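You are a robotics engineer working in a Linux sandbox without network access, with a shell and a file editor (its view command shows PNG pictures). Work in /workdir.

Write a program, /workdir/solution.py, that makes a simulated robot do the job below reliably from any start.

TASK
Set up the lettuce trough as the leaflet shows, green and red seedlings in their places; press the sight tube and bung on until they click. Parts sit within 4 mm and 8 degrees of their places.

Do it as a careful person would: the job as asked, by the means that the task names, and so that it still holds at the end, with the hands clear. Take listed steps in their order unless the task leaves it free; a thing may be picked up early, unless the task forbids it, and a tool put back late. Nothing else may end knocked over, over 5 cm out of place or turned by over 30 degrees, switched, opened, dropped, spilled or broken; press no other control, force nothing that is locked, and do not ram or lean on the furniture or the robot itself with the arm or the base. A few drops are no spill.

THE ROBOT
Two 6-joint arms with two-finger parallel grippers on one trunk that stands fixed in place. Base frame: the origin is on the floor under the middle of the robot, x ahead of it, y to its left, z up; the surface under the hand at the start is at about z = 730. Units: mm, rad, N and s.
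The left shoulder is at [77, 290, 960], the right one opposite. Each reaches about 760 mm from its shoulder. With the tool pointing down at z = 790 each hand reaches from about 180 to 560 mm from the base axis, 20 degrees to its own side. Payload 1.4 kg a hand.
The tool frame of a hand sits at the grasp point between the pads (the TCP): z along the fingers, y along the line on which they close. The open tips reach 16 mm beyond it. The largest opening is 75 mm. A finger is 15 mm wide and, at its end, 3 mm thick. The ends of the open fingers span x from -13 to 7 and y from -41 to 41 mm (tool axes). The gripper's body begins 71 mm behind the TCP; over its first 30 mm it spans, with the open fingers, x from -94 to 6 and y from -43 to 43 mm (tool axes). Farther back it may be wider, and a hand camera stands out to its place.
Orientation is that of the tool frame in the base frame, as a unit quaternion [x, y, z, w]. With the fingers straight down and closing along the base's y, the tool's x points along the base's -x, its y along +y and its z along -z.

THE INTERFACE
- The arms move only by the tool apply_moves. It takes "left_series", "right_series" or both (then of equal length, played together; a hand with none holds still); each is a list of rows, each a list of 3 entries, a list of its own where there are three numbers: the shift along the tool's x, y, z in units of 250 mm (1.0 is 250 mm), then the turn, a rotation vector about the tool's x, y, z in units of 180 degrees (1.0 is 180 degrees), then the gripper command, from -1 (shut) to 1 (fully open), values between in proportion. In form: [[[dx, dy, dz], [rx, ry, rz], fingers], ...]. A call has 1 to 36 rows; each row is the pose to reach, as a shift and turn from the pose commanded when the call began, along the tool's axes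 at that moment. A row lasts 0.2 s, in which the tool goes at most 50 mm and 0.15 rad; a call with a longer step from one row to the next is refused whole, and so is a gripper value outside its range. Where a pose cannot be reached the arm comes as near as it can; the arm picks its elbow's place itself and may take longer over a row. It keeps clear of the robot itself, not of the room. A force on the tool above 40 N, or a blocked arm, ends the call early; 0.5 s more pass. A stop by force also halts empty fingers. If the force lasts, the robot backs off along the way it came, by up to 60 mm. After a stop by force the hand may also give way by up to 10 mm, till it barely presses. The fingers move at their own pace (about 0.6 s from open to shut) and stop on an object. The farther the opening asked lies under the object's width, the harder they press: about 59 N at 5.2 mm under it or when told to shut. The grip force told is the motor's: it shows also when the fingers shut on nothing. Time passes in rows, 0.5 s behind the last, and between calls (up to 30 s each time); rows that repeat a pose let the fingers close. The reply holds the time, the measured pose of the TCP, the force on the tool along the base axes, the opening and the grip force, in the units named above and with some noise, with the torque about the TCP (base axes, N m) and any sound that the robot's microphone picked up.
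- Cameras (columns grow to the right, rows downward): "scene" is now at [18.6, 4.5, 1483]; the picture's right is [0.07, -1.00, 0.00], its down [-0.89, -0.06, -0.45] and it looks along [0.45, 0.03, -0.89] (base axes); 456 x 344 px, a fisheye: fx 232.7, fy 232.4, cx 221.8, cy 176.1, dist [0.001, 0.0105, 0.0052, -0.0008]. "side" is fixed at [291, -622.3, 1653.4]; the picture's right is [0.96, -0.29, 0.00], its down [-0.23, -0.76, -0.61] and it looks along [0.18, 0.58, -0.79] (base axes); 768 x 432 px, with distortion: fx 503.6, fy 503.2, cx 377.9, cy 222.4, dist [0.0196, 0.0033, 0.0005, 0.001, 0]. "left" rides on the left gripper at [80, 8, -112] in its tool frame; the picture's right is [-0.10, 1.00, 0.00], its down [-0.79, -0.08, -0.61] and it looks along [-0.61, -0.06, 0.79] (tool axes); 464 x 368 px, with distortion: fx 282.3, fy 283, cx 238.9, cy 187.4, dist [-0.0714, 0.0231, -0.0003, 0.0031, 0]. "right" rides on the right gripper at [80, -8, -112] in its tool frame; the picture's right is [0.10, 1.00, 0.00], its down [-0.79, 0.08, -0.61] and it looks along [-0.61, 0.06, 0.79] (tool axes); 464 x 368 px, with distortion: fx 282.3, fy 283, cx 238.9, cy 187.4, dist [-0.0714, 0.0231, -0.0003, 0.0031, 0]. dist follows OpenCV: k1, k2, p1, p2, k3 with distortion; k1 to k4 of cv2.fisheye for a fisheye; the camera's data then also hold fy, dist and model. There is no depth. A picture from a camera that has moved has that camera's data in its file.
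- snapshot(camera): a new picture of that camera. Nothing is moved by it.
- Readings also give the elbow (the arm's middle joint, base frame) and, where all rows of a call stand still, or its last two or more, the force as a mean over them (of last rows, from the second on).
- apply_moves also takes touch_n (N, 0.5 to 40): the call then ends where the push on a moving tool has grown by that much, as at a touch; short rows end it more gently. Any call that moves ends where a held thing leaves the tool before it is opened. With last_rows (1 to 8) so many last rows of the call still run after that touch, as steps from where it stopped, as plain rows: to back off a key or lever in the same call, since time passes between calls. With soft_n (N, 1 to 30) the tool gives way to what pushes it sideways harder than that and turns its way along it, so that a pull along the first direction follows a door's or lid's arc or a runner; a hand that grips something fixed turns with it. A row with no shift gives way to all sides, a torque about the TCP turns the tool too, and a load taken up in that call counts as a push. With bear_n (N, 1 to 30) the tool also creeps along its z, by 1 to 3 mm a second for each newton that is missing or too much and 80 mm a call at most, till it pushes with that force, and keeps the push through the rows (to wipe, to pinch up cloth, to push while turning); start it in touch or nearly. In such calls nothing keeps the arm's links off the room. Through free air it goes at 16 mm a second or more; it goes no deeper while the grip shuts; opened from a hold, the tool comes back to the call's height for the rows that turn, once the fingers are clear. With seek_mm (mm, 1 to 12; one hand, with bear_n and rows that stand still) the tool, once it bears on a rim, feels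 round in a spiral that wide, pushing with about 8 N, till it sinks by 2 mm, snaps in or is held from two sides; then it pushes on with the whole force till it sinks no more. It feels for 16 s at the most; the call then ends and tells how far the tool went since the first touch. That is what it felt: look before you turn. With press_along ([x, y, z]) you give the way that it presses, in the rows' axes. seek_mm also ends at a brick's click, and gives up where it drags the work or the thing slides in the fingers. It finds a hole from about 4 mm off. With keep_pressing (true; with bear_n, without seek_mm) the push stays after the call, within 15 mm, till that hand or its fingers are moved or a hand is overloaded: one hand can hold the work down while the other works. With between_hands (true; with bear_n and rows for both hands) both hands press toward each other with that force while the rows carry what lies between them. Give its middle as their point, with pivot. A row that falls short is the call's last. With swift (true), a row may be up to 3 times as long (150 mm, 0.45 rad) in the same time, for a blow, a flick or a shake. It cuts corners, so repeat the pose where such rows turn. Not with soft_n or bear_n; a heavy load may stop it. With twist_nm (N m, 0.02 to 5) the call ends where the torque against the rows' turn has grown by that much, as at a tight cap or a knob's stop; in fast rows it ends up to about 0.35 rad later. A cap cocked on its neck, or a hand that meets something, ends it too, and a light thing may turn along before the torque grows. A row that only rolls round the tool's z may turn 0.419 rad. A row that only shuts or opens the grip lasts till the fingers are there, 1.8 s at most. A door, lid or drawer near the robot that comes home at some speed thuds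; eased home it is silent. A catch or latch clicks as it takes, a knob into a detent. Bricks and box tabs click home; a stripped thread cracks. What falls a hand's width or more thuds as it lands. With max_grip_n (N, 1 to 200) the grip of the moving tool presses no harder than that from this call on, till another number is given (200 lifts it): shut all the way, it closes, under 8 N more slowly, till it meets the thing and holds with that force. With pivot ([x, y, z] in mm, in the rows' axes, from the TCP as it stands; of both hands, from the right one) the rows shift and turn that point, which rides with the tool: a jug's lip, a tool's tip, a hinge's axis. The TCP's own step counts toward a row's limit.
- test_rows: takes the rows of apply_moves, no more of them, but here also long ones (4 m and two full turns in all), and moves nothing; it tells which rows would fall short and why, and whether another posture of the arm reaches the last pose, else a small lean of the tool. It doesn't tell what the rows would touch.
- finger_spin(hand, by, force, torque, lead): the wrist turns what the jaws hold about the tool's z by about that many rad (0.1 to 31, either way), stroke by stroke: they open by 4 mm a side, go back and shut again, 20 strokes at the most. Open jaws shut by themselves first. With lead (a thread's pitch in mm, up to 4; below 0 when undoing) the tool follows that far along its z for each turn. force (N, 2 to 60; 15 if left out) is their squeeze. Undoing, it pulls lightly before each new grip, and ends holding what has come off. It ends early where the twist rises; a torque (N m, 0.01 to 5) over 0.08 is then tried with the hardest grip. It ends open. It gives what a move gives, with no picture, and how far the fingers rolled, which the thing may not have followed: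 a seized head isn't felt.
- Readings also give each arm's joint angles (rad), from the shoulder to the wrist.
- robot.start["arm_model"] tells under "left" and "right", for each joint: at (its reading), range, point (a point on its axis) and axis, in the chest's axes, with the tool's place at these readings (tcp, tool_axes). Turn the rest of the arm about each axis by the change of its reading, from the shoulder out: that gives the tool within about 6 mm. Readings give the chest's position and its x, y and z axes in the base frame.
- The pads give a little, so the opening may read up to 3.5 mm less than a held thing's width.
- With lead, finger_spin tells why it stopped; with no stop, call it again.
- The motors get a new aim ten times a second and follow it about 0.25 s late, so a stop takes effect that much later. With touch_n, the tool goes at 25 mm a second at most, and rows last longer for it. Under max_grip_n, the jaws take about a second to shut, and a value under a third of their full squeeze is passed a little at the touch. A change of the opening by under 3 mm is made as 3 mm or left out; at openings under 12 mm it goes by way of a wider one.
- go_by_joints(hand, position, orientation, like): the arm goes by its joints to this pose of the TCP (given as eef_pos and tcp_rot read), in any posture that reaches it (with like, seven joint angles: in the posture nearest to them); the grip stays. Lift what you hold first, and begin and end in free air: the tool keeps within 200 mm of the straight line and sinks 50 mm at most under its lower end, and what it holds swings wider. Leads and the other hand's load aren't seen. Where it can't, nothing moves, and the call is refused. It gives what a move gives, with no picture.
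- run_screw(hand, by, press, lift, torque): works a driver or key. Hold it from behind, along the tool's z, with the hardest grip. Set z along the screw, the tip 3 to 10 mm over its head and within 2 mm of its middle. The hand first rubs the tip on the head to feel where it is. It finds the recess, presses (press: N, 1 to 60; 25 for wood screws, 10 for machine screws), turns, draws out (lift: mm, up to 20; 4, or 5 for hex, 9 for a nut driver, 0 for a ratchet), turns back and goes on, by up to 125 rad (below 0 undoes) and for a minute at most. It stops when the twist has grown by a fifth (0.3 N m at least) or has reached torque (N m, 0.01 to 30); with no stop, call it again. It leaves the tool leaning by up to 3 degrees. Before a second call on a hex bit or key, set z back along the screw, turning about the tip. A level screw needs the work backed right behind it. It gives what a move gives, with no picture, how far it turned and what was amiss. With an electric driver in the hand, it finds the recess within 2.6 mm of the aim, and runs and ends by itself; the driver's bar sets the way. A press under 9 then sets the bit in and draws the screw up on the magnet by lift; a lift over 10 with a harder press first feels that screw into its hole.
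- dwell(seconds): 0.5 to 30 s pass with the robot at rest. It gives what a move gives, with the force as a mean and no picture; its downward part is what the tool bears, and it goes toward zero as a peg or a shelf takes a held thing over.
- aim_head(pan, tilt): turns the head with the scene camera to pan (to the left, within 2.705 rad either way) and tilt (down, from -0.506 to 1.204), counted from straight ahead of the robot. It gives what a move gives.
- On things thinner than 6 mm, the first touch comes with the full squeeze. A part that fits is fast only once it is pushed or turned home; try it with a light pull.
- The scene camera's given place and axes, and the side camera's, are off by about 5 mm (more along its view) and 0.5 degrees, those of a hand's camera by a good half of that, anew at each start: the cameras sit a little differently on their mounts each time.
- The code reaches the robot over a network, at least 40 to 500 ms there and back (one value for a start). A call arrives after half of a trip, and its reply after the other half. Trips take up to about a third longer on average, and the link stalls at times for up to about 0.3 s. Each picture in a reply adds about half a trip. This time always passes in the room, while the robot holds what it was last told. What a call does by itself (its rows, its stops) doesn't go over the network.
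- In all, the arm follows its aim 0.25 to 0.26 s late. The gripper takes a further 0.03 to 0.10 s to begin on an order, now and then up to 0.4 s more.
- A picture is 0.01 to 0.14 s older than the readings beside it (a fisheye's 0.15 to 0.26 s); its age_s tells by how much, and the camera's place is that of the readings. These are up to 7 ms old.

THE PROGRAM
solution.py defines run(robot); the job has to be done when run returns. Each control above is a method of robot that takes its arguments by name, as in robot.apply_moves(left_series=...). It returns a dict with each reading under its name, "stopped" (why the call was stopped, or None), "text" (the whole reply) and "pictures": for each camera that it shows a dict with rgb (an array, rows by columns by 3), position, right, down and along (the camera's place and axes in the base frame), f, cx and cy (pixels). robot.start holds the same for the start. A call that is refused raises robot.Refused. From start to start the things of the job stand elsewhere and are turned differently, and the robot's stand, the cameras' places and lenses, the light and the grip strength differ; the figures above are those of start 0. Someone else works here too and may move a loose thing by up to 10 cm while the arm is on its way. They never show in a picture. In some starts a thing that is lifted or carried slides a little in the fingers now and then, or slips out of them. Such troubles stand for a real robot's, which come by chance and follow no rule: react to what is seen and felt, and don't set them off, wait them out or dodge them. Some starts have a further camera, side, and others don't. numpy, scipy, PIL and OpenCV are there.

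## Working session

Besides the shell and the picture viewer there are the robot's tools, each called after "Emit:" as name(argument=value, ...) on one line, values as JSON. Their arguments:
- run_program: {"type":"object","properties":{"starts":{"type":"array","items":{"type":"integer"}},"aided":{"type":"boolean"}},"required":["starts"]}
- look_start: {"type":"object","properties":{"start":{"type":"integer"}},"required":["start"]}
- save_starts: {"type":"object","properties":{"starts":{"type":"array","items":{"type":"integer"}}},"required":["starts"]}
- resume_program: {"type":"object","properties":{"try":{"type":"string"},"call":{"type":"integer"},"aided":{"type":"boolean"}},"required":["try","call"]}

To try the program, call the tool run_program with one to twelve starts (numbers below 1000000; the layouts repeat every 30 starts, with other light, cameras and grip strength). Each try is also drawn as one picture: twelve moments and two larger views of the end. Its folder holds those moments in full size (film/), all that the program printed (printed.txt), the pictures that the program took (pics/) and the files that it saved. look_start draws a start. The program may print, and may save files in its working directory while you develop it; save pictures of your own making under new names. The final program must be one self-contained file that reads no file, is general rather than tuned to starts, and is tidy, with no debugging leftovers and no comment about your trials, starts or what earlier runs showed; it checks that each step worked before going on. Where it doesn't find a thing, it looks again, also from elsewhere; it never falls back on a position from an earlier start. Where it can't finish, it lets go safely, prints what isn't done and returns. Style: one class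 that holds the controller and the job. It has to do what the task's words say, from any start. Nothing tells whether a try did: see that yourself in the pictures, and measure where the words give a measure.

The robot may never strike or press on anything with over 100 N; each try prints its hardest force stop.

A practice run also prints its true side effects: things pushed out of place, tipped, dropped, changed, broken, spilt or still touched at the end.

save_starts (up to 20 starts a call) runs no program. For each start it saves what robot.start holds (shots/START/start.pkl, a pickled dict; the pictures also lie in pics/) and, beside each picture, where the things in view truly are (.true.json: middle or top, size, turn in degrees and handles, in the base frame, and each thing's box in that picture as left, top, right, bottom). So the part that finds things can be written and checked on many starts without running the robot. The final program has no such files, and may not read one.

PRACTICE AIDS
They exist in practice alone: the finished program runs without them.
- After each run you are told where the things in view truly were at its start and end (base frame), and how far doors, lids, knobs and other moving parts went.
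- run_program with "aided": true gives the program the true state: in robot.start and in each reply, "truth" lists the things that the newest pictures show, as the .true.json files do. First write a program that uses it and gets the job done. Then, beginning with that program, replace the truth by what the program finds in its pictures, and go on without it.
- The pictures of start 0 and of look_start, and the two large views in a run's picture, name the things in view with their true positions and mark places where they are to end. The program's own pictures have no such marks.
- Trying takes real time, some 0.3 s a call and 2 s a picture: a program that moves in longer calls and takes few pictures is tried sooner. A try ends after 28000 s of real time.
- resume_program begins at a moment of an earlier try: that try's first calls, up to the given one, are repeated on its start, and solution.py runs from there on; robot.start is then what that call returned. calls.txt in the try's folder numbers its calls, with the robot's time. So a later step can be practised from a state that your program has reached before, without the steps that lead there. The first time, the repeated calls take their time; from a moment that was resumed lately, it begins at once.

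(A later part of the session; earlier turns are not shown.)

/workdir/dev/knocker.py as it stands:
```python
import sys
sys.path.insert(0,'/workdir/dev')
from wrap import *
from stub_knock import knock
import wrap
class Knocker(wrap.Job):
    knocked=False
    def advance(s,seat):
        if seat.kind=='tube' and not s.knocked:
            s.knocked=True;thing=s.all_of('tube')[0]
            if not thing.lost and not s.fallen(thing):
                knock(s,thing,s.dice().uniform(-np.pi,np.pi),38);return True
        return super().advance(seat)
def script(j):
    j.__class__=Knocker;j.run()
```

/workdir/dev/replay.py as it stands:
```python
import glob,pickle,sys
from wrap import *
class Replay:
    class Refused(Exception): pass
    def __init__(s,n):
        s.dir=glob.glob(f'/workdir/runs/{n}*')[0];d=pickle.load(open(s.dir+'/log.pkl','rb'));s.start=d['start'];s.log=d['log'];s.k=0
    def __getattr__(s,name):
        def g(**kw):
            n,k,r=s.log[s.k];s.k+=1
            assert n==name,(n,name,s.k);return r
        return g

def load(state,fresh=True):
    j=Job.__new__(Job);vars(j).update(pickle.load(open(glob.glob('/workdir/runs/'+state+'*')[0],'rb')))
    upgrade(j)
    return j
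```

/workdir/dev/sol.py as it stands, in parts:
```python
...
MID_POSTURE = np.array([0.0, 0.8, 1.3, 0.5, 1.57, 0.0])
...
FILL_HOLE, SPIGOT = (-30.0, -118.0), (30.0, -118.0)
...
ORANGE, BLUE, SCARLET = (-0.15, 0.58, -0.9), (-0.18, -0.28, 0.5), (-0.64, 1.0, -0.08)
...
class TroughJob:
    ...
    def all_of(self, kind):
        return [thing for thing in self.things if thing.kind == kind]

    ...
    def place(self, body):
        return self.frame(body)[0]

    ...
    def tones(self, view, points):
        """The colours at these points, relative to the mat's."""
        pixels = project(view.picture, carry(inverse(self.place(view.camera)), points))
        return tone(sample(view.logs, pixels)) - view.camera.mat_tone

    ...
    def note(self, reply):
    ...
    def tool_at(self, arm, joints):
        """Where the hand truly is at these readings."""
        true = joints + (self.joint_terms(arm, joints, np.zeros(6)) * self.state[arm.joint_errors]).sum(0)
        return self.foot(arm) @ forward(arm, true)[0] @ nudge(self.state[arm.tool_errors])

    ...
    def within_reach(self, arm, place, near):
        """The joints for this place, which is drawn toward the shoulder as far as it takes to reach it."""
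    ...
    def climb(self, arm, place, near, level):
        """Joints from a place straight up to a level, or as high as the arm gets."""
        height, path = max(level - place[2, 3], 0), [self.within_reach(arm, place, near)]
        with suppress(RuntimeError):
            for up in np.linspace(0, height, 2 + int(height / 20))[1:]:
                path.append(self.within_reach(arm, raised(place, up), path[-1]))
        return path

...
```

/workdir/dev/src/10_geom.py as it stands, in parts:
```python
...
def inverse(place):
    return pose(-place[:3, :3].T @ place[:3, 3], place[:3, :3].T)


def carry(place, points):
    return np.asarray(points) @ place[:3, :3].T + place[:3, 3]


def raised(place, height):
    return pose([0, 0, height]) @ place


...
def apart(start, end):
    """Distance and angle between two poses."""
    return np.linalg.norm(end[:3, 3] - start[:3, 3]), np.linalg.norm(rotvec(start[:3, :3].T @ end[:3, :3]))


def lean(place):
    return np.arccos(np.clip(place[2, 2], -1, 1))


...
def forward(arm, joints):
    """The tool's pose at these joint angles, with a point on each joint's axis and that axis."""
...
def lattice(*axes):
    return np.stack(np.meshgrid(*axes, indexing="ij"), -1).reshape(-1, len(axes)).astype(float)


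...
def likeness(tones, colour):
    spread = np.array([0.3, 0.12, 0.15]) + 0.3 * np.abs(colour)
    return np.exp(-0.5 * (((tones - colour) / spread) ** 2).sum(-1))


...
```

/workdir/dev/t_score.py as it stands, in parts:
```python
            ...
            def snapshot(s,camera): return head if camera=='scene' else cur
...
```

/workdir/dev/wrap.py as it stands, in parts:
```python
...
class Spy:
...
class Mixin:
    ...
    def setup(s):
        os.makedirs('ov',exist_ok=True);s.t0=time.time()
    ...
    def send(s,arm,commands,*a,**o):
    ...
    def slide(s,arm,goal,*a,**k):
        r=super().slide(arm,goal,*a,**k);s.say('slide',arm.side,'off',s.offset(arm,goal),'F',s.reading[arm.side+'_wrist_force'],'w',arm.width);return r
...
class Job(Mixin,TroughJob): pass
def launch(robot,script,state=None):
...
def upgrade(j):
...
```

```bash
cd /workdir/dev; cat > t_path.py <<'E'
import sys,glob
from replay import *
import knocker
run=sys.argv[1];call=int(sys.argv[2])
R=Replay(run);st=sorted(glob.glob(R.dir+'/s01_*.pkl'))[0]
j=Job.__new__(Job);vars(j).update(pickle.load(open(st,'rb')));upgrade(j)
R.k=j.calls;j.robot=Spy(R,[]);j.robot.n=j.calls
os.chdir('/tmp');j.setup()
orig=Job.follow
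def follow(s,arm,path,*a,**k):
    if s.robot.n==call-1:
        rel=inverse(s.place(arm))@s.place(arm.held);T=inverse(s.place(s.trough))
        for q in path:
            P=T@s.tool_at(arm,q)@rel;print('PATH',P[:3,3],'lean %.1f'%np.degrees(lean(P)),np.round(q,2).tolist())
        print('float',(T@s.place(s.all_of('float')[0]))[:3,3],s.all_of('float')[0].lost)
        raise SystemExit
    return orig(s,arm,path,*a,**k)
Job.follow=follow
j.advance(j.seats[1])
E
python3 t_path.py 057_start50 48 2>&1 | tail -45; python3 - <<'E'
import pickle,numpy as np
L=pickle.load(open('/workdir/runs/057_start50/log.pkl','rb'))['log']
n,kw,r=L[47]
print(r['text'][:1200])
E
ls ../runs/057_start50/film
```

```text
#36 t81 ==== STEP 1 lid None [ 0.   0.  61.5]
MARK s01_036 call 36
#36 t81 PLAN lid [672.1  21.3 739. ] yaw -1 tilt 53 room 11 real 0
#37 t85 travel right [ 429.1 -148.5  907.4] off [0.5 1.2 0.4] w 75.0
#38 t92 travel left [663.8  21.5 829.8] off [-2.4  1.3 -1.3] w 75.0
#39 t92 look right jump [ 0.7 -0.2  0.6] 0.2 trou109:0.68 fing55:0.82 fing70:0.94  | lid true [174.   0.  16.] tilt 0 err [ 1.2 -0.3  0.5] lean 0.0
#40 t92 look left jump [-6.3 -2.1  2.6] 1.0 fing63:0.98 fing68:1.00  | lid true [174.   0.  16.] tilt 0 err [-0.9  0.7  0.5] lean 0.0
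#41 t96 slide left off [-3.1  0.7 -2.2] F [-2.7, 2.3, 0.8] w 75.0
#42 t96 look right jump [ 0.7 -0.   0. ] 0.1 trou111:0.62 fing56:0.91 fing70:0.94  | lid true [174.   0.  16.] tilt 0 err [-0.8  0.9  0.5] lean 0.0
#43 t96 look left jump [ 0.4 -0.1  0.3] 0.1   | lid true [174.   0.  16.] tilt 0 err [-0.8  0.9  0.5] lean 0.0
#44 t98 fingers (0, 200) w 69.4 f 57.3
#45 t100 slide left off [ 0.2 -0.1 -2.9] F [-0.6, 1.4, -3.3] w 69.4
#46 t100 look right jump [ 0.7  0.2 -0.2] 0.1 trou109:0.58 lid49:0.96 cup4:0.75 fing56:0.88 fing70:0.91  | lid true [174.   2.  42.] tilt 0 err [-1.2  0.5  0.9] lean 0.6
#47 t100 look left jump [ 0.9 -0.2  0.1] 0.1   | lid true [174.   2.  42.] tilt 0 err [-0.3  0.4  1. ] lean 0.6
PATH [173.5   2.5  43.2] lean 0.6 [0.49, 1.3, 0.66, 0.4, 1.97, 0.27]
PATH [173.6   2.5  59.8] lean 0.6 [0.49, 1.28, 0.63, 0.45, 1.97, 0.27]
PATH [173.6   2.5  76.5] lean 0.6 [0.49, 1.27, 0.59, 0.51, 1.97, 0.27]
PATH [169.9   4.2  93.2] lean 0.6 [0.5, 1.22, 0.62, 0.52, 1.97, 0.27]
PATH [166.3   5.8 109.8] lean 0.6 [0.5, 1.18, 0.64, 0.55, 1.97, 0.27]
PATH [166.3   5.8 126.5] lean 0.6 [0.5, 1.19, 0.55, 0.62, 1.97, 0.27]
PATH [166.3   5.8 126.5] lean 0.6 [0.5, 1.19, 0.55, 0.62, 1.97, 0.27]
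PATH [164.6   4.6 127. ] lean 0.6 [0.5, 1.18, 0.58, 0.62, 1.97, 0.27]
PATH [159.2   1.3 128.4] lean 0.6 [0.51, 1.14, 0.64, 0.59, 1.98, 0.28]
PATH [150.   -3.5 130.3] lean 0.5 [0.52, 1.09, 0.73, 0.55, 1.99, 0.29]
PATH [136.4  -8.4 132.2] lean 0.5 [0.54, 1.02, 0.86, 0.5, 2.0, 0.3]
PATH [118.7 -12.5 133.7] lean 0.5 [0.57, 0.94, 1.0, 0.44, 2.02, 0.32]
PATH [ 97.6 -14.6 134.4] lean 0.4 [0.59, 0.85, 1.16, 0.38, 2.04, 0.34]
PATH [ 74.6 -14.3 134. ] lean 0.3 [0.61, 0.76, 1.31, 0.32, 2.05, 0.35]
PATH [ 51.5 -11.9 132.6] lean 0.2 [0.64, 0.68, 1.46, 0.26, 2.07, 0.37]
PATH [ 30.7  -8.1 130.6] lean 0.1 [0.66, 0.61, 1.58, 0.21, 2.08, 0.38]
PATH [ 14.2  -4.1 128.6] lean 0.1 [0.67, 0.56, 1.68, 0.17, 2.09, 0.39]
PATH [  3.6  -1.1 127.1] lean 0.0 [0.68, 0.53, 1.74, 0.15, 2.1, 0.4]
PATH [ -0.    0.  126.6] lean 0.0 [0.68, 0.52, 1.76, 0.14, 2.1, 0.4]
PATH [ -0.    0.  126.6] lean 0.0 [0.68, 0.52, 1.76, 0.14, 2.1, 0.4]
PATH [ -0.    0.  113.5] lean 0.0 [0.68, 0.54, 1.78, 0.09, 2.1, 0.4]
PATH [ -0.    0.  100.5] lean 0.0 [0.68, 0.56, 1.8, 0.05, 2.1, 0.4]
float [  29.6 -117.8    3.9] False
time: 107.1
left_eef_pos: [487.3, 39.7, 855.8]
left_tcp_rot: [0.034, 0.905, 0.032, 0.423]
left_wrist_force: [-0.4, 0.3, -2.1]
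left_ft_torque: [0.01, 0.01, 0.03]
left_gripper_width: 69.4
left_grasp_force: 56.9
left_joint angles: [0.686, 0.56, 0.0, 1.805, 0.047, 2.103, 0.403]
left_elbow: [184.1, 198.0, 1184.0]
right_eef_pos: [424.4, -145.0, 908.3]
right_tcp_rot: [-0.338, 0.911, 0.088, 0.22]
right_wrist_force: [-0.8, 0.8, -0.4]
right_ft_torque: [0.03, -0.04, 0.02]
right_gripper_width: 75.0
right_grasp_force: 0.1
right_joint angles: [0.367, 0.258, 0.0, 1.843, 0.59, 1.405, -0.307]
right_elbow: [142.0, -269.1, 1215.0]
left joints allow a turn about the tool's z of: [1.047, -1.571]
chest position: [-0.0, -0.0, 960.1]
chest axes: [[1.0, 0.0, 0.0], [0.0, 1.0, 0.0], [0.0, 0.0, 1.0]]
head pan, tilt: [0.0, 0.948]
00_0s.png
01_28s.png
02_53s.png
03_85s.png
04_115s.png
05_157s.png
06_213s.png
07_271s.png
08_352s.png
09_469s.png
10_589s.png
11_658s.png
```

```bash
cd /workdir/dev; cat rs.sh; cat > ../solution.py <<'E'
import pickle,numpy as np
from scipy.spatial.transform import Rotation as R
def run(robot):
    L=pickle.load(open('/workdir/runs/057_start50/log.pkl','rb'))['log']
    n,kw,r=L[47]
    rows=kw['left_series']
    Q=R.from_quat(L[44][2]['left_tcp_rot'])
    up=Q.inv().apply([0,0,1.])
    new=[]
    for i,(p,w,g) in enumerate(rows):
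        k=min(i,8)/8*40+0
        new.append([(np.array(p)+up*k/250).tolist(),w,g])
    print([ (t['name'],t['centre'],t['tilt']) for t in robot.start.get('truth',[]) if t['name'] in('level float','trough lid')])
    r=robot.apply_moves(left_series=new)
    print(r['left_eef_pos'],r['stopped'])
    r=robot.snapshot(camera='right')
    print([ (t['name'],t['centre'],t['tilt']) for t in r.get('truth',[]) if t['name'] in('level float','trough lid')])
E
sed -n 44,50p ../runs/057_start50/calls.txt
```

```text
#!/bin/bash
# rs.sh RUN/STATE 'python statements using j'
f=$(ls /workdir/runs/$1*.pkl)
cat > /workdir/solution.py <<E
import sys
sys.path.insert(0,'/workdir/dev')
from wrap import *
def script(j):
    ${2:-pass}
    j.run()
def run(robot): launch(robot,script,'$f')
E
echo $f
44 98.4 s apply_moves
45 100.5 s apply_moves
46 100.6 s snapshot
47 101.1 s snapshot
48 107.1 s apply_moves
49 107.2 s snapshot
50 108.2 s snapshot
```

Emit:
resume_program(try="057_start50", call=47, aided=true)

```text
start 50: the program ran to its end; ended at 107 s after 2 calls; force stops 0; side effects: trough lid is still touched; picture: runs/058_start50/film.png
truly, at the start (base frame, mm): lettuce trough middle [488.0, 30.0, 773.0], turned -90.0 degrees; level float middle [645.0, -205.0, 783.0], turned -90.0 degrees; trough lid middle [662.0, 30.0, 755.0], turned -90.0 degrees; net cup middle [465.0, 265.0, 761.0], turned -90.0 degrees; green lettuce seedling middle [465.0, -280.0, 777.0], turned -90.0 degrees; net cup middle [465.0, 340.0, 761.0], turned -90.0 degrees; red lettuce seedling middle [465.0, -205.0, 777.0], turned -40.0 degrees; net cup middle [465.0, 415.0, 761.0], turned -90.0 degrees; green lettuce seedling middle [545.0, -280.0, 777.0], turned 10.0 degrees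; net cup middle [545.0, 265.0, 761.0], turned -90.0 degrees; red lettuce seedling middle [465.0, -355.0, 777.0], turned 60.0 degrees; net cup middle [545.0, 340.0, 761.0], turned -90.0 degrees; green lettuce seedling middle [545.0, -355.0, 777.0], turned 110.0 degrees; net cup middle [545.0, 415.0, 761.0], turned -90.0 degrees; red lettuce seedling middle [545.0, -205.0, 777.0], turned 160.0 degrees; sight tube middle [645.0, -280.0, 762.0], turned -90.0 degrees
truly, at the end (base frame, mm): lettuce trough middle [488.0, 30.0, 773.0], turned -90.0 degrees; level float middle [517.0, -88.0, 787.0], turned -75.0 degrees; trough lid middle [486.0, 35.0, 894.0], turned -91.0 degrees; net cup middle [465.0, 265.0, 761.0], turned -90.0 degrees; green lettuce seedling middle [465.0, -280.0, 777.0], turned -90.0 degrees; net cup middle [465.0, 340.0, 761.0], turned -90.0 degrees; red lettuce seedling middle [465.0, -205.0, 777.0], turned -40.0 degrees; net cup middle [465.0, 415.0, 761.0], turned -90.0 degrees; green lettuce seedling middle [545.0, -280.0, 777.0], turned 10.0 degrees; net cup middle [545.0, 265.0, 761.0], turned -90.0 degrees; red lettuce seedling middle [465.0, -355.0, 777.0], turned 60.0 degrees; net cup middle [545.0, 340.0, 761.0], turned -90.0 degrees; green lettuce seedling middle [545.0, -355.0, 777.0], turned 110.0 degrees; net cup middle [545.0, 415.0, 761.0], turned -90.0 degrees; red lettuce seedling middle [545.0, -205.0, 777.0], turned 160.0 degrees; sight tube middle [645.0, -280.0, 762.0], turned -90.0 degrees
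[('level float', [517.0, -88.0, 787.0], 0), ('trough lid', [662.0, 32.0, 781.0], 0)]
[481.2, 44.1, 891.0] None
[('level float', [517.0, -88.0, 787.0], 0), ('trough lid', [486.0, 35.0, 894.0], 1)]
```

```bash
cd /workdir/dev; cat > ../solution.py <<'E'
import pickle,numpy as np
from scipy.spatial.transform import Rotation as R
def run(robot):
    L=pickle.load(open('/workdir/runs/057_start50/log.pkl','rb'))['log']
    n,kw,r=L[47]
    rows=kw['left_series']
    Q=R.from_quat(L[44][2]['left_tcp_rot'])
    print(len(rows),[np.round(Q.apply(np.array(p)*250)).tolist() for p,w,g in rows])
    r=robot.apply_moves(left_series=rows[:19])
    print(r['left_eef_pos'],r['stopped'])
    r=robot.snapshot(camera='right')
    print([ (t['name'],t['centre'],t['tilt']) for t in r.get('truth',[]) if t['name'] in('level float','trough lid')])
E
```

```text
(no output)
```

Emit:
resume_program(try="057_start50", call=47, aided=true)

```text
start 50: the program ran to its end; ended at 106 s after 2 calls; force stops 0; side effects: trough lid is still touched; picture: runs/059_start50/film.png
truly, at the start (base frame, mm): lettuce trough middle [488.0, 30.0, 773.0], turned -90.0 degrees; level float middle [645.0, -205.0, 783.0], turned -90.0 degrees; trough lid middle [662.0, 30.0, 755.0], turned -90.0 degrees; net cup middle [465.0, 265.0, 761.0], turned -90.0 degrees; green lettuce seedling middle [465.0, -280.0, 777.0], turned -90.0 degrees; net cup middle [465.0, 340.0, 761.0], turned -90.0 degrees; red lettuce seedling middle [465.0, -205.0, 777.0], turned -40.0 degrees; net cup middle [465.0, 415.0, 761.0], turned -90.0 degrees; green lettuce seedling middle [545.0, -280.0, 777.0], turned 10.0 degrees; net cup middle [545.0, 265.0, 761.0], turned -90.0 degrees; red lettuce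 seedling middle [465.0, -355.0, 777.0], turned 60.0 degrees; net cup middle [545.0, 340.0, 761.0], turned -90.0 degrees; green lettuce seedling middle [545.0, -355.0, 777.0], turned 110.0 degrees; net cup middle [545.0, 415.0, 761.0], turned -90.0 degrees; red lettuce seedling middle [545.0, -205.0, 777.0], turned 160.0 degrees; sight tube middle [645.0, -280.0, 762.0], turned -90.0 degrees
truly, at the end (base frame, mm): lettuce trough middle [488.0, 30.0, 773.0], turned -90.0 degrees; level float middle [505.0, -87.0, 788.0], turned -78.0 degrees; trough lid middle [481.0, 41.0, 867.0], turned -91.0 degrees; net cup middle [465.0, 265.0, 761.0], turned -90.0 degrees; green lettuce seedling middle [465.0, -280.0, 777.0], turned -90.0 degrees; net cup middle [465.0, 340.0, 761.0], turned -90.0 degrees; red lettuce seedling middle [465.0, -205.0, 777.0], turned -40.0 degrees; net cup middle [465.0, 415.0, 761.0], turned -90.0 degrees; green lettuce seedling middle [545.0, -280.0, 777.0], turned 10.0 degrees; net cup middle [545.0, 265.0, 761.0], turned -90.0 degrees; red lettuce seedling middle [465.0, -355.0, 777.0], turned 60.0 degrees; net cup middle [545.0, 340.0, 761.0], turned -90.0 degrees; green lettuce seedling middle [545.0, -355.0, 777.0], turned 110.0 degrees; net cup middle [545.0, 415.0, 761.0], turned -90.0 degrees; red lettuce seedling middle [545.0, -205.0, 777.0], turned 160.0 degrees; sight tube middle [645.0, -280.0, 762.0], turned -90.0 degrees
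25 [[6.0, -3.0, 34.0], [6.0, -3.0, 51.0], [7.0, -3.0, 67.0], [-3.0, 2.0, 71.0], [-6.0, 4.0, 88.0], [-5.0, 3.0, 86.0], [-5.0, 3.0, 86.0], [-4.0, -4.0, 110.0], [-9.0, -7.0, 111.0], [-19.0, -11.0, 113.0], [-33.0, -15.0, 115.0], [-51.0, -18.0, 117.0], [-72.0, -20.0, 117.0], [-96.0, -18.0, 117.0], [-119.0, -15.0, 116.0], [-140.0, -10.0, 115.0], [-157.0, -5.0, 113.0], [-167.0, -2.0, 111.0], [-171.0, -0.0, 111.0], [-171.0, -0.0, 111.0], [-176.0, 3.0, 74.0], [-177.0, 3.0, 61.0], [-177.0, 3.0, 61.0], [-177.0, 3.0, 61.0], [-171.0, 2.0, 76.0]]
[485.2, 40.5, 878.5] None
[('level float', [505.0, -87.0, 788.0], 21), ('trough lid', [481.0, 41.0, 866.0], 2)]
```

```bash
cd /workdir/dev; cat > ../solution.py <<'E'
import pickle,numpy as np
from scipy.spatial.transform import Rotation as R
def run(robot):
    L=pickle.load(open('/workdir/runs/057_start50/log.pkl','rb'))['log']
    n,kw,r=L[47]
    rows=kw['left_series']
    def show(r): print(r.get('time'),r.get('left_eef_pos'),r.get('left_tcp_rot'),r.get('left_joint angles'),[(t['centre'],t['tilt']) for t in r.get('truth',[]) if t['name'] in('level float','trough lid')])
    show(robot.start)
    r=robot.apply_moves(left_series=rows[:13]);show(r)
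    show(robot.snapshot(camera='right'))
    show(robot.dwell(seconds=1))
    show(robot.snapshot(camera='right'))
    show(robot.snapshot(camera='left'))
E
python3 - <<'E'
import pickle,numpy as np
L=pickle.load(open('/workdir/runs/057_start50/log.pkl','rb'))['log']
for i in (38,41,45,48,51):
    r=L[i-1][2];print(r.get('time'),r.get('left_eef_pos'),r.get('left_tcp_rot'),r.get('left_joint angles'),[(t['centre'],t['tilt']) for t in r.get('truth',[]) if t['name'] in('level float','trough lid')])
E
```

```text
92.1 [655.1, 34.0, 819.9] [0.025, 0.91, 0.027, 0.413] [0.501, 1.213, 0.0, 0.747, 0.403, 1.967, 0.281] [([517.0, -88.0, 787.0], 0), ([662.0, 30.0, 755.0], 0)]
96.4 [661.6, 36.3, 754.3] [0.028, 0.91, 0.033, 0.413] [0.496, 1.367, 0.0, 0.702, 0.297, 1.97, 0.269] [([517.0, -88.0, 787.0], 0), ([662.0, 30.0, 755.0], 0)]
100.5 [662.1, 36.3, 781.2] [0.028, 0.91, 0.032, 0.413] [0.496, 1.318, 0.0, 0.691, 0.354, 1.97, 0.269] [([517.0, -88.0, 787.0], 0), ([662.0, 32.0, 781.0], 0)]
107.1 [487.3, 39.7, 855.8] [0.034, 0.905, 0.032, 0.423] [0.686, 0.56, 0.0, 1.805, 0.047, 2.103, 0.403] [([497.0, -88.0, 785.0], 35), ([491.0, 32.0, 857.0], 1)]
111.3 [485.2, 38.2, 849.8] [0.036, 0.908, 0.034, 0.416] [0.691, 0.574, 0.0, 1.798, 0.056, 2.103, 0.408] [([497.0, -88.0, 785.0], 35), ([489.0, 31.0, 851.0], 0)]
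```

Emit:
resume_program(try="057_start50", call=47, aided=true)

```text
start 50: the program ran to its end; ended at 107 s after 5 calls; force stops 0; side effects: trough lid is still touched; picture: runs/060_start50/film.png
truly, at the start (base frame, mm): lettuce trough middle [488.0, 30.0, 773.0], turned -90.0 degrees; level float middle [645.0, -205.0, 783.0], turned -90.0 degrees; trough lid middle [662.0, 30.0, 755.0], turned -90.0 degrees; net cup middle [465.0, 265.0, 761.0], turned -90.0 degrees; green lettuce seedling middle [465.0, -280.0, 777.0], turned -90.0 degrees; net cup middle [465.0, 340.0, 761.0], turned -90.0 degrees; red lettuce seedling middle [465.0, -205.0, 777.0], turned -40.0 degrees; net cup middle [465.0, 415.0, 761.0], turned -90.0 degrees; green lettuce seedling middle [545.0, -280.0, 777.0], turned 10.0 degrees; net cup middle [545.0, 265.0, 761.0], turned -90.0 degrees; red lettuce seedling middle [465.0, -355.0, 777.0], turned 60.0 degrees; net cup middle [545.0, 340.0, 761.0], turned -90.0 degrees; green lettuce seedling middle [545.0, -355.0, 777.0], turned 110.0 degrees; net cup middle [545.0, 415.0, 761.0], turned -90.0 degrees; red lettuce seedling middle [545.0, -205.0, 777.0], turned 160.0 degrees; sight tube middle [645.0, -280.0, 762.0], turned -90.0 degrees
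truly, at the end (base frame, mm): lettuce trough middle [488.0, 30.0, 773.0], turned -90.0 degrees; level float middle [517.0, -88.0, 787.0], turned -75.0 degrees; trough lid middle [584.0, 17.0, 874.0], turned -90.0 degrees; net cup middle [465.0, 265.0, 761.0], turned -90.0 degrees; green lettuce seedling middle [465.0, -280.0, 777.0], turned -90.0 degrees; net cup middle [465.0, 340.0, 761.0], turned -90.0 degrees; red lettuce seedling middle [465.0, -205.0, 777.0], turned -40.0 degrees; net cup middle [465.0, 415.0, 761.0], turned -90.0 degrees; green lettuce seedling middle [545.0, -280.0, 777.0], turned 10.0 degrees; net cup middle [545.0, 265.0, 761.0], turned -90.0 degrees; red lettuce seedling middle [465.0, -355.0, 777.0], turned 60.0 degrees; net cup middle [545.0, 340.0, 761.0], turned -90.0 degrees; green lettuce seedling middle [545.0, -355.0, 777.0], turned 110.0 degrees; net cup middle [545.0, 415.0, 761.0], turned -90.0 degrees; red lettuce seedling middle [545.0, -205.0, 777.0], turned 160.0 degrees; sight tube middle [645.0, -280.0, 762.0], turned -90.0 degrees
101.1 [662.0, 36.3, 781.1] [0.028, 0.91, 0.032, 0.413] [0.496, 1.318, 0.0, 0.691, 0.354, 1.97, 0.269] [([517.0, -88.0, 787.0], 0), ([662.0, 32.0, 781.0], 0)]
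104.5 [585.9, 18.5, 886.7] [0.037, 0.909, 0.033, 0.414] [0.595, 0.86, 0.0, 1.148, 0.382, 2.033, 0.328] [([517.0, -88.0, 787.0], 0), ([568.0, 27.0, 848.0], 6)]
None None None None [([517.0, -88.0, 787.0], 0), ([568.0, 28.0, 849.0], 5)]
106.5 [579.8, 22.6, 875.1] [0.037, 0.912, 0.04, 0.406] [0.597, 0.859, 0.0, 1.187, 0.372, 2.042, 0.333] [([517.0, -88.0, 787.0], 0), ([584.0, 17.0, 874.0], 2)]
None None None None [([517.0, -88.0, 787.0], 0), ([584.0, 17.0, 874.0], 2)]
None None None None [([517.0, -88.0, 787.0], 0), ([584.0, 17.0, 874.0], 2)]
```

```bash
cd /workdir/dev; cat > ../solution.py <<'E'
import pickle,numpy as np
def run(robot):
    L=pickle.load(open('/workdir/runs/057_start50/log.pkl','rb'))['log']
    n,kw,r=L[47]
    rows=kw['left_series']
    def show(r): print(r.get('time'),r.get('left_eef_pos'),r.get('left_joint angles'),[(t['centre'],t['tilt']) for t in r.get('truth',[]) if t['name'] in('trough lid',)],[(k,np.round(p['position'],1).tolist(),p.get('age_s')) for k,p in r.get('pictures',{}).items()])
    show(robot.snapshot(camera='left'))
    r=robot.apply_moves(left_series=rows[:13]);show(r)
    for _ in range(12): show(robot.snapshot(camera='left'))
    show(robot.dwell(seconds=1))
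E
```

```text
(no output)
```

Emit:
resume_program(try="057_start50", call=47, aided=true)

```text
start 50: the program ran to its end; ended at 109 s after 15 calls; force stops 0; side effects: trough lid is still touched; picture: runs/061_start50/film.png
truly, at the start (base frame, mm): lettuce trough middle [488.0, 30.0, 773.0], turned -90.0 degrees; level float middle [645.0, -205.0, 783.0], turned -90.0 degrees; trough lid middle [662.0, 30.0, 755.0], turned -90.0 degrees; net cup middle [465.0, 265.0, 761.0], turned -90.0 degrees; green lettuce seedling middle [465.0, -280.0, 777.0], turned -90.0 degrees; net cup middle [465.0, 340.0, 761.0], turned -90.0 degrees; red lettuce seedling middle [465.0, -205.0, 777.0], turned -40.0 degrees; net cup middle [465.0, 415.0, 761.0], turned -90.0 degrees; green lettuce seedling middle [545.0, -280.0, 777.0], turned 10.0 degrees; net cup middle [545.0, 265.0, 761.0], turned -90.0 degrees; red lettuce seedling middle [465.0, -355.0, 777.0], turned 60.0 degrees; net cup middle [545.0, 340.0, 761.0], turned -90.0 degrees; green lettuce seedling middle [545.0, -355.0, 777.0], turned 110.0 degrees; net cup middle [545.0, 415.0, 761.0], turned -90.0 degrees; red lettuce seedling middle [545.0, -205.0, 777.0], turned 160.0 degrees; sight tube middle [645.0, -280.0, 762.0], turned -90.0 degrees
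truly, at the end (base frame, mm): lettuce trough middle [488.0, 30.0, 773.0], turned -90.0 degrees; level float middle [504.0, -88.0, 788.0], turned -76.0 degrees; trough lid middle [584.0, 16.0, 877.0], turned -91.0 degrees; net cup middle [465.0, 265.0, 761.0], turned -90.0 degrees; green lettuce seedling middle [465.0, -280.0, 777.0], turned -90.0 degrees; net cup middle [465.0, 340.0, 761.0], turned -90.0 degrees; red lettuce seedling middle [465.0, -205.0, 777.0], turned -40.0 degrees; net cup middle [465.0, 415.0, 761.0], turned -90.0 degrees; green lettuce seedling middle [545.0, -280.0, 777.0], turned 10.0 degrees; net cup middle [545.0, 265.0, 761.0], turned -90.0 degrees; red lettuce seedling middle [465.0, -355.0, 777.0], turned 60.0 degrees; net cup middle [545.0, 340.0, 761.0], turned -90.0 degrees; green lettuce seedling middle [545.0, -355.0, 777.0], turned 110.0 degrees; net cup middle [545.0, 415.0, 761.0], turned -90.0 degrees; red lettuce seedling middle [545.0, -205.0, 777.0], turned 160.0 degrees; sight tube middle [645.0, -280.0, 762.0], turned -90.0 degrees
None None None [([662.0, 32.0, 781.0], 0)] [('left', [526.0, 46.7, 796.4], 0.086)]
104.7 [585.0, 19.2, 884.4] [0.593, 0.86, 0.0, 1.154, 0.382, 2.032, 0.328] [([564.0, 30.0, 843.0], 7)] []
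None None None [([566.0, 29.0, 846.0], 6)] [('left', [446.9, 32.7, 897.2], 0.113)]
None None None [([567.0, 29.0, 849.0], 6)] [('left', [443.3, 34.8, 892.7], 0.11)]
None None None [([575.0, 23.0, 862.0], 3)] [('left', [442.7, 35.2, 892.0], 0.089)]
None None None [([580.0, 19.0, 870.0], 2)] [('left', [442.5, 35.4, 891.7], 0.109)]
None None None [([584.0, 17.0, 876.0], 1)] [('left', [443.9, 34.2, 893.9], 0.085)]
None None None [([584.0, 17.0, 876.0], 1)] [('left', [444.0, 34.2, 894.0], 0.091)]
None None None [([584.0, 17.0, 876.0], 1)] [('left', [444.1, 34.2, 894.0], 0.111)]
None None None [([584.0, 17.0, 876.0], 1)] [('left', [444.1, 34.1, 894.1], 0.084)]
None None None [([584.0, 17.0, 876.0], 1)] [('left', [444.1, 34.1, 894.1], 0.107)]
None None None [([584.0, 17.0, 876.0], 1)] [('left', [444.1, 34.1, 894.2], 0.113)]
None None None [([584.0, 17.0, 876.0], 1)] [('left', [444.2, 34.1, 894.2], 0.086)]
None None None [([584.0, 17.0, 876.0], 1)] [('left', [444.2, 34.1, 894.3], 0.082)]
109.2 [580.4, 22.2, 877.9] [0.595, 0.853, 0.0, 1.187, 0.368, 2.037, 0.333] [([584.0, 16.0, 877.0], 1)] []
```

```bash
cd /workdir; cat runs/061_start50/calls.txt | tail -16
```

```text
47 101.1 s snapshot
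48 101.4 s snapshot
49 104.7 s apply_moves
50 104.9 s snapshot
51 105.1 s snapshot
52 105.5 s snapshot
53 105.7 s snapshot
54 105.9 s snapshot
55 106.2 s snapshot
56 106.4 s snapshot
57 106.6 s snapshot
58 106.8 s snapshot
59 107.0 s snapshot
60 107.3 s snapshot
61 107.5 s snapshot
62 109.2 s dwell
```

```bash
cd /workdir/dev; cat > exp_dip.py <<'E'
from wrap import *
import knocker
class Done(Exception): pass
def script(j):
    def travel(arm,goal):
        if not arm.held: return Job.travel(j,arm,goal)
        def show(tag):
            t=[t for t in j.robot.truth if 'lid' in t['name']][0]
            c=carry(j.place(j.lid),[0,0,16.5])
            return '%s d%s t%d q%.3f'%(tag,np.round(np.array(t['centre'])-c).astype(int),t['tilt'],arm.joints[2])
        start=j.place(arm)
        j.slide(arm,raised(start,60))
        q0=j.within_reach(arm,raised(start,170),arm.joints);q1=j.within_reach(arm,raised(goal,90),MID_POSTURE)
        j.follow(arm,list(np.linspace(arm.joints,q0,8)));j.note(j.robot.dwell(seconds=1.5));print('OUT',show('rest'))
        for n in (7,14,28):
            for a,b in ((q0,q1),(q1,q0)):
                j.send(arm,[forward(arm,q)[0] for q in np.linspace(a,b,n+1)[1:]],np.inf);o=show('n%d'%n)
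                for k in range(2):
                    j.note(j.robot.dwell(seconds=0.5+k));o+=' | '+show('')
                print('OUT',o)
        raise Done
    j.travel=travel
    j.store=lambda *a:None
    try: j.advance(j.seats[1])
    except Done: pass
def go(robot,state):
    launch(robot,script,state)
    print(*[l for l in open('trace.txt') if l.startswith('OUT')])
E
cat > ../solution.py <<'E'
import sys,glob
sys.path.insert(0,'/workdir/dev')
import exp_dip
def run(robot): exp_dip.go(robot,glob.glob('/workdir/runs/057_start50/s01_*')[0])
E
ls ../runs/057_start4[6-9]/s01_* ../runs/057_start5*/s01_*
```

```text
../runs/057_start46/s01_035.pkl
../runs/057_start47/s01_037.pkl
../runs/057_start48/s01_031.pkl
../runs/057_start49/s01_035.pkl
../runs/057_start50/s01_036.pkl
../runs/057_start51/s01_035.pkl
../runs/057_start52/s01_035.pkl
../runs/057_start53/s01_035.pkl
```

Emit:
resume_program(try="057_start50", call=36, aided=true)

```text
start 50: the program ran to its end; ended at 158 s after 39 calls; force stops 0; side effects: trough lid is still touched; picture: runs/062_start50/film.png
truly, at the start (base frame, mm): lettuce trough middle [488.0, 30.0, 773.0], turned -90.0 degrees; level float middle [645.0, -205.0, 783.0], turned -90.0 degrees; trough lid middle [662.0, 30.0, 755.0], turned -90.0 degrees; net cup middle [465.0, 265.0, 761.0], turned -90.0 degrees; green lettuce seedling middle [465.0, -280.0, 777.0], turned -90.0 degrees; net cup middle [465.0, 340.0, 761.0], turned -90.0 degrees; red lettuce seedling middle [465.0, -205.0, 777.0], turned -40.0 degrees; net cup middle [465.0, 415.0, 761.0], turned -90.0 degrees; green lettuce seedling middle [545.0, -280.0, 777.0], turned 10.0 degrees; net cup middle [545.0, 265.0, 761.0], turned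 -90.0 degrees; red lettuce seedling middle [465.0, -355.0, 777.0], turned 60.0 degrees; net cup middle [545.0, 340.0, 761.0], turned -90.0 degrees; green lettuce seedling middle [545.0, -355.0, 777.0], turned 110.0 degrees; net cup middle [545.0, 415.0, 761.0], turned -90.0 degrees; red lettuce seedling middle [545.0, -205.0, 777.0], turned 160.0 degrees; sight tube middle [645.0, -280.0, 762.0], turned -90.0 degrees
truly, at the end (base frame, mm): lettuce trough middle [488.0, 30.0, 773.0], turned -90.0 degrees; level float middle [517.0, -88.0, 787.0], turned -75.0 degrees; trough lid middle [624.0, 43.0, 946.0], turned -90.0 degrees; net cup middle [465.0, 265.0, 761.0], turned -90.0 degrees; green lettuce seedling middle [465.0, -280.0, 777.0], turned -90.0 degrees; net cup middle [465.0, 340.0, 761.0], turned -90.0 degrees; red lettuce seedling middle [465.0, -205.0, 777.0], turned -40.0 degrees; net cup middle [465.0, 415.0, 761.0], turned -90.0 degrees; green lettuce seedling middle [545.0, -280.0, 777.0], turned 10.0 degrees; net cup middle [545.0, 265.0, 761.0], turned -90.0 degrees; red lettuce seedling middle [465.0, -355.0, 777.0], turned 60.0 degrees; net cup middle [545.0, 340.0, 761.0], turned -90.0 degrees; green lettuce seedling middle [545.0, -355.0, 777.0], turned 110.0 degrees; net cup middle [545.0, 415.0, 761.0], turned -90.0 degrees; red lettuce seedling middle [545.0, -205.0, 777.0], turned 160.0 degrees; sight tube middle [645.0, -280.0, 762.0], turned -90.0 degrees
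SUM lid 188.6/1 float1 189.3/0 cup6 332.9/0 red3 439.3/0 green3 391.1/0 tube1 287.9/0
 real 77 sim 158 calls 75
OUT rest d[-11   8   1] t2 q0.617
 OUT n7 d[-23  17 -19] t9 q1.590 |  d[-9  7  2] t7 q1.632 |  d[-10   8   2] t7 q1.631
 OUT n7 d[-1  1 26] t3 q0.671 |  d[-9  5  2] t1 q0.639 |  d[-9  5  3] t0 q0.634
 OUT n14 d[-9  7  3] t4 q1.585 |  d[-8  7  2] t3 q1.592 |  d[-8  7  2] t3 q1.597
 OUT n14 d[-7  4 12] t0 q0.675 |  d[-11   6   2] t1 q0.649 |  d[-11   5   2] t1 q0.646
 OUT n28 d[-9  7  3] t3 q1.583 |  d[-9  7  2] t3 q1.585 |  d[-9  7  2] t3 q1.586
 OUT n28 d[-11   5   2] t1 q0.679 |  d[-11   5   2] t1 q0.668 |  d[-11   5   1] t1 q0.675
```

```bash
cd /workdir/dev; cat > exp_dip.py <<'E'
from wrap import *
import knocker
class Done(Exception): pass
def make(slow,levels):
  def script(j):
    def travel(arm,goal):
        if not arm.held: return Job.travel(j,arm,goal)
        start=j.place(arm);base=goal[2,3]-100.5   # hand height for lid foot at trough bottom
        def fl():
            j.robot.snapshot(camera='right');return [(t['centre'],t['tilt']) for t in j.robot.truth if 'float' in t['name'] or 'lid' in t['name']]
        q00=arm.joints
        for h in levels:
            level=base+92+h
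            rise,fall=j.climb(arm,j.place(arm),arm.joints,level),j.climb(arm,goal,MID_POSTURE,level)
            ends=[j.tool_at(arm,q[-1]) for q in (rise,fall)];distance,angle=apart(*ends);d=abs(fall[-1]-rise[-1])
            count=3+int(max(distance/26,angle/0.08,d.max()/0.11))
            if slow: count=max(count,1+int(slow*np.sqrt(d[:3].max())))
            shares=(1-np.cos(np.linspace(0,np.pi,count)))/2
            across=[rise[-1]+s*(fall[-1]-rise[-1]) for s in shares]
            j.follow(arm,rise[1:]+across+fall[::-1]);r=fl();print('OUT h',h,'count',count,r)
            if r[0][1]>1: break
            up=j.climb(arm,j.place(arm),arm.joints,base+170);top=j.climb(arm,start,q00,base+170)
            j.follow(arm,up[1:]+list(np.linspace(up[-1],top[-1],25))+top[::-1])
        raise Done
    j.travel=travel
    j.store=lambda *a:None
    try: j.advance(j.seats[1])
    except Done: pass
  return script
def go(robot,state,*a):
    launch(robot,make(*a),state)
    print(*[l for l in open('trace.txt') if l.startswith('OUT')])
E
cat > ../solution.py <<'E'
import sys,glob
sys.path.insert(0,'/workdir/dev')
import exp_dip
def run(robot): exp_dip.go(robot,glob.glob('/workdir/runs/057_start50/s01_*')[0],21,[35,25,18,12,6])
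E
```

```text
(no output)
```

Emit:
resume_program(try="057_start50", call=36, aided=true)

```text
start 50: the program ran to its end; ended at 189 s after 35 calls; force stops 0; side effects: trough lid is still touched; picture: runs/063_start50/film.png
truly, at the start (base frame, mm): lettuce trough middle [488.0, 30.0, 773.0], turned -90.0 degrees; level float middle [645.0, -205.0, 783.0], turned -90.0 degrees; trough lid middle [662.0, 30.0, 755.0], turned -90.0 degrees; net cup middle [465.0, 265.0, 761.0], turned -90.0 degrees; green lettuce seedling middle [465.0, -280.0, 777.0], turned -90.0 degrees; net cup middle [465.0, 340.0, 761.0], turned -90.0 degrees; red lettuce seedling middle [465.0, -205.0, 777.0], turned -40.0 degrees; net cup middle [465.0, 415.0, 761.0], turned -90.0 degrees; green lettuce seedling middle [545.0, -280.0, 777.0], turned 10.0 degrees; net cup middle [545.0, 265.0, 761.0], turned -90.0 degrees; red lettuce seedling middle [465.0, -355.0, 777.0], turned 60.0 degrees; net cup middle [545.0, 340.0, 761.0], turned -90.0 degrees; green lettuce seedling middle [545.0, -355.0, 777.0], turned 110.0 degrees; net cup middle [545.0, 415.0, 761.0], turned -90.0 degrees; red lettuce seedling middle [545.0, -205.0, 777.0], turned 160.0 degrees; sight tube middle [645.0, -280.0, 762.0], turned -90.0 degrees
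truly, at the end (base frame, mm): lettuce trough middle [488.0, 30.0, 773.0], turned -90.0 degrees; level float middle [518.0, -88.0, 787.0], turned -75.0 degrees; trough lid middle [665.0, 30.0, 791.0], turned -90.0 degrees; net cup middle [465.0, 265.0, 761.0], turned -90.0 degrees; green lettuce seedling middle [465.0, -280.0, 777.0], turned -90.0 degrees; net cup middle [465.0, 340.0, 761.0], turned -90.0 degrees; red lettuce seedling middle [465.0, -205.0, 777.0], turned -40.0 degrees; net cup middle [465.0, 415.0, 761.0], turned -90.0 degrees; green lettuce seedling middle [545.0, -280.0, 777.0], turned 10.0 degrees; red lettuce seedling middle [465.0, -355.0, 777.0], turned 60.0 degrees; net cup middle [545.0, 340.0, 761.0], turned -90.0 degrees; green lettuce seedling middle [545.0, -355.0, 777.0], turned 110.0 degrees; net cup middle [545.0, 415.0, 761.0], turned -90.0 degrees; red lettuce seedling middle [545.0, -205.0, 777.0], turned 160.0 degrees; sight tube middle [645.0, -280.0, 762.0], turned -90.0 degrees; filler bung middle [645.0, 300.0, 749.0], turned -90.0 degrees
SUM lid 178.8/1 float1 178.8/0 cup5 318.1/0 red3 416.4/0 green3 345.8/0 tube1 203.9/0 bung1 390.2/0
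 real 104 sim 189 calls 71
OUT h 35 count 23 [([517.0, -88.0, 787.0], 0), ([489.0, 33.0, 855.0], 0)]
 OUT h 25 count 23 [([517.0, -88.0, 787.0], 0), ([489.0, 32.0, 858.0], 1)]
 OUT h 18 count 23 [([517.0, -88.0, 787.0], 0), ([490.0, 33.0, 860.0], 1)]
 OUT h 12 count 24 [([517.0, -88.0, 787.0], 0), ([490.0, 32.0, 860.0], 1)]
 OUT h 6 count 24 [([518.0, -88.0, 787.0], 0), ([490.0, 32.0, 856.0], 1)]
```

```bash
cd /workdir; sed -i 's/,21,\[.*\])/,0,[65,55,48,42,35,28,20])/' solution.py; cat solution.py
```

```text
import sys,glob
sys.path.insert(0,'/workdir/dev')
import exp_dip
def run(robot): exp_dip.go(robot,glob.glob('/workdir/runs/057_start50/s01_*')[0],0,[65,55,48,42,35,28,20])
```

Emit:
resume_program(try="057_start50", call=36, aided=true)

```text
start 50: the program ran to its end; ended at 188 s after 37 calls; force stops 0; side effects: trough lid is still touched; picture: runs/064_start50/film.png
truly, at the start (base frame, mm): lettuce trough middle [488.0, 30.0, 773.0], turned -90.0 degrees; level float middle [645.0, -205.0, 783.0], turned -90.0 degrees; trough lid middle [662.0, 30.0, 755.0], turned -90.0 degrees; net cup middle [465.0, 265.0, 761.0], turned -90.0 degrees; green lettuce seedling middle [465.0, -280.0, 777.0], turned -90.0 degrees; net cup middle [465.0, 340.0, 761.0], turned -90.0 degrees; red lettuce seedling middle [465.0, -205.0, 777.0], turned -40.0 degrees; net cup middle [465.0, 415.0, 761.0], turned -90.0 degrees; green lettuce seedling middle [545.0, -280.0, 777.0], turned 10.0 degrees; net cup middle [545.0, 265.0, 761.0], turned -90.0 degrees; red lettuce seedling middle [465.0, -355.0, 777.0], turned 60.0 degrees; net cup middle [545.0, 340.0, 761.0], turned -90.0 degrees; green lettuce seedling middle [545.0, -355.0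, 777.0], turned 110.0 degrees; net cup middle [545.0, 415.0, 761.0], turned -90.0 degrees; red lettuce seedling middle [545.0, -205.0, 777.0], turned 160.0 degrees; sight tube middle [645.0, -280.0, 762.0], turned -90.0 degrees
truly, at the end (base frame, mm): lettuce trough middle [488.0, 30.0, 773.0], turned -90.0 degrees; level float middle [497.0, -88.0, 785.0], turned -78.0 degrees; trough lid middle [490.0, 33.0, 857.0], turned -90.0 degrees; net cup middle [465.0, 265.0, 761.0], turned -90.0 degrees; green lettuce seedling middle [465.0, -280.0, 777.0], turned -90.0 degrees; net cup middle [465.0, 340.0, 761.0], turned -90.0 degrees; red lettuce seedling middle [465.0, -205.0, 777.0], turned -40.0 degrees; net cup middle [465.0, 415.0, 761.0], turned -90.0 degrees; green lettuce seedling middle [545.0, -280.0, 777.0], turned 10.0 degrees; red lettuce seedling middle [465.0, -355.0, 777.0], turned 60.0 degrees; net cup middle [545.0, 340.0, 761.0], turned -90.0 degrees; green lettuce seedling middle [545.0, -355.0, 777.0], turned 110.0 degrees; net cup middle [545.0, 415.0, 761.0], turned -90.0 degrees; red lettuce seedling middle [545.0, -205.0, 777.0], turned 160.0 degrees; sight tube middle [645.0, -280.0, 762.0], turned -90.0 degrees; filler bung middle [645.0, 300.0, 749.0], turned -90.0 degrees
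SUM lid 41.2/1 float1 48.9/36 cup5 285.5/0 red3 356.5/0 green3 363.5/0 tube1 257.7/0 bung1 440.1/0
 real 109 sim 188 calls 73
OUT h 65 count 12 [([517.0, -88.0, 787.0], 0), ([489.0, 34.0, 857.0], 1)]
 OUT h 55 count 12 [([517.0, -88.0, 787.0], 0), ([490.0, 32.0, 856.0], 1)]
 OUT h 48 count 13 [([517.0, -88.0, 787.0], 0), ([489.0, 34.0, 855.0], 0)]
 OUT h 42 count 13 [([517.0, -88.0, 787.0], 0), ([489.0, 34.0, 855.0], 0)]
 OUT h 35 count 13 [([517.0, -88.0, 787.0], 0), ([489.0, 33.0, 855.0], 0)]
 OUT h 28 count 13 [([497.0, -88.0, 785.0], 36), ([490.0, 33.0, 857.0], 1)]
```

```bash
cd /workdir/dev; cat ed.py; cp -r src bak/src_057; cat > t_stem.py <<'E'
import glob,sys
from replay import *
import knocker
for st in sorted(glob.glob('/workdir/runs/0[3-5]*/s02_*.pkl')):
    d=os.path.dirname(st)
    try:
        j=Job.__new__(Job);vars(j).update(pickle.load(open(st,'rb')));upgrade(j)
        L=pickle.load(open(d+'/log.pkl','rb'))['log']
    except Exception as e: continue
    first=min(int(f[-7:-4]) for f in glob.glob(d+'/s[01][0-9]_*.pkl'))
    if not glob.glob(d+'/s00_*') or not j.lid.seated or st!=sorted(glob.glob(d+'/s02_*'))[0]: continue
    out=[]
    for n,kw,r in L[j.calls-2:j.calls]:
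        if n!='snapshot': continue
        cam=getattr(j,kw['camera']).camera;p=r['pictures'][kw['camera']];im=p['rgb'].astype(np.float32)
        v=Record(camera=cam,picture=p,image=im,logs=np.log(cv2.GaussianBlur(im,(0,0),0.6)+8))
        pts=carry(j.place(j.lid),lattice((-4,-2,0,2,4),(-4,-2,0,2,4),(21,24,27))+[*SPIGOT,0])
        f=likeness(j.tones(v,pts),SCARLET);t=j.tones(v,pts)
        out.append('%s %.2f %.2f max %.2f rg %.2f'%(kw['camera'][0],(f>.4).mean(),f.mean(),f.max(),t[:,1].max()))
    print(d[-14:],*out,sep=' | ')
E
python3 t_stem.py 2>&1 | tail -100
```

```text
import glob
def sub(a,b,count=1):
    fs=[f for f in glob.glob('/workdir/dev/src/*.py') if a in open(f).read()]
    assert len(fs)==1,(len(fs),a[:80])
    s=open(fs[0]).read();assert count is None or s.count(a)==count,(s.count(a),a[:80])
    open(fs[0],'w').write(s.replace(a,b))
def method(name,text):
    """replace a whole method (or add after the marker)"""
    import re
    for f in glob.glob('/workdir/dev/src/*.py'):
        s=open(f).read();m=re.search(r'^    def %s\(.*?(?=^    def |^    # ----|^def |\Z)'%name,s,re.S|re.M)
        if m: open(f,'w').write(s[:m.start()]+(text.strip('\n')+'\n\n' if text else '')+s[m.end():]);return
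    raise KeyError(name)
def build():
    src=''.join(open(f).read() for f in sorted(glob.glob('/workdir/dev/src/*.py')))
    open('/workdir/dev/sol.py','w').write(src);compile(src,'sol','exec')
def final():
    build();open('/workdir/solution.py','w').write(open('/workdir/dev/sol.py').read().rstrip('\n')+'\n\n\ndef run(robot):\n    TroughJob(robot).run()\n')
uns/040_start1 | r 0.47 0.42 max 1.00 rg 1.00 | l 0.56 0.54 max 0.99 rg 1.08
ns/040_start12 | r 0.00 0.03 max 0.14 rg 0.19 | l 0.00 0.04 max 0.09 rg 0.22
ns/040_start13 | r 0.39 0.38 max 1.00 rg 0.97 | l 0.52 0.44 max 0.99 rg 1.13
uns/040_start2 | r 0.49 0.46 max 1.00 rg 1.03 | l 0.51 0.44 max 1.00 rg 1.09
uns/040_start3 | r 0.48 0.41 max 0.92 rg 1.08 | l 0.60 0.53 max 0.98 rg 1.15
uns/040_start5 | r 0.49 0.47 max 1.00 rg 1.07 | l 0.47 0.40 max 0.95 rg 1.10
uns/040_start6 | r 0.36 0.35 max 0.98 rg 1.00 | l 0.57 0.51 max 0.96 rg 1.16
uns/040_start9 | r 0.43 0.41 max 0.99 rg 1.11 | l 0.33 0.32 max 0.87 rg 1.17
ns/041_start10 | r 0.49 0.45 max 0.98 rg 1.08 | l 0.48 0.36 max 0.87 rg 1.10
ns/041_start11 | r 0.36 0.31 max 0.95 rg 1.04 | l 0.44 0.27 max 0.70 rg 1.02
ns/041_start12 | r 0.51 0.45 max 0.97 rg 1.07 | l 0.59 0.44 max 0.93 rg 1.14
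ns/041_start14 | r 0.51 0.48 max 0.98 rg 1.07 | l 0.60 0.56 max 1.00 rg 1.10
ns/041_start15 | r 0.48 0.46 max 0.99 rg 1.07 | l 0.57 0.48 max 0.99 rg 1.05
ns/041_start16 | r 0.44 0.42 max 1.00 rg 1.03 | l 0.60 0.44 max 0.90 rg 1.10
ns/041_start17 | r 0.52 0.49 max 0.99 rg 1.16 | l 0.55 0.52 max 0.99 rg 1.10
ns/041_start18 | r 0.45 0.42 max 0.91 rg 1.05 | l 0.61 0.54 max 0.98 rg 1.15
uns/041_start4 | r 0.45 0.39 max 0.94 rg 1.06 | l 0.41 0.32 max 0.88 rg 1.15
uns/041_start7 | r 0.45 0.45 max 0.98 rg 1.11 | l 0.52 0.45 max 0.94 rg 1.11
uns/041_start8 | r 0.49 0.46 max 0.98 rg 1.11 | l 0.57 0.50 max 0.98 rg 1.17
uns/041_start9 | r 0.49 0.47 max 0.96 rg 1.12 | l 0.28 0.22 max 0.75 rg 1.17
ns/047_start21 | r 0.45 0.42 max 1.00 rg 0.99 | l 0.63 0.58 max 0.99 rg 1.08
ns/047_start22 | r 0.51 0.49 max 1.00 rg 1.10 | l 0.61 0.56 max 0.99 rg 1.07
Traceback (most recent call last):
  File "/workdir/dev/t_stem.py", line 18, in <module>
    f=likeness(j.tones(v,pts),SCARLET);t=j.tones(v,pts)
               ~~~~~~~^^^^^^^
  File "/workdir/dev/sol.py", line 725, in tones
    return tone(sample(view.logs, pixels)) - view.camera.mat_tone
           ~~~~~~~~~~~~~~~~~~~~~~~~~~~~~~~~^~~~~~~~~~~~~~~~~~~~~~
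TypeError: unsupported operand type(s) for -: 'float' and 'NoneType'
```

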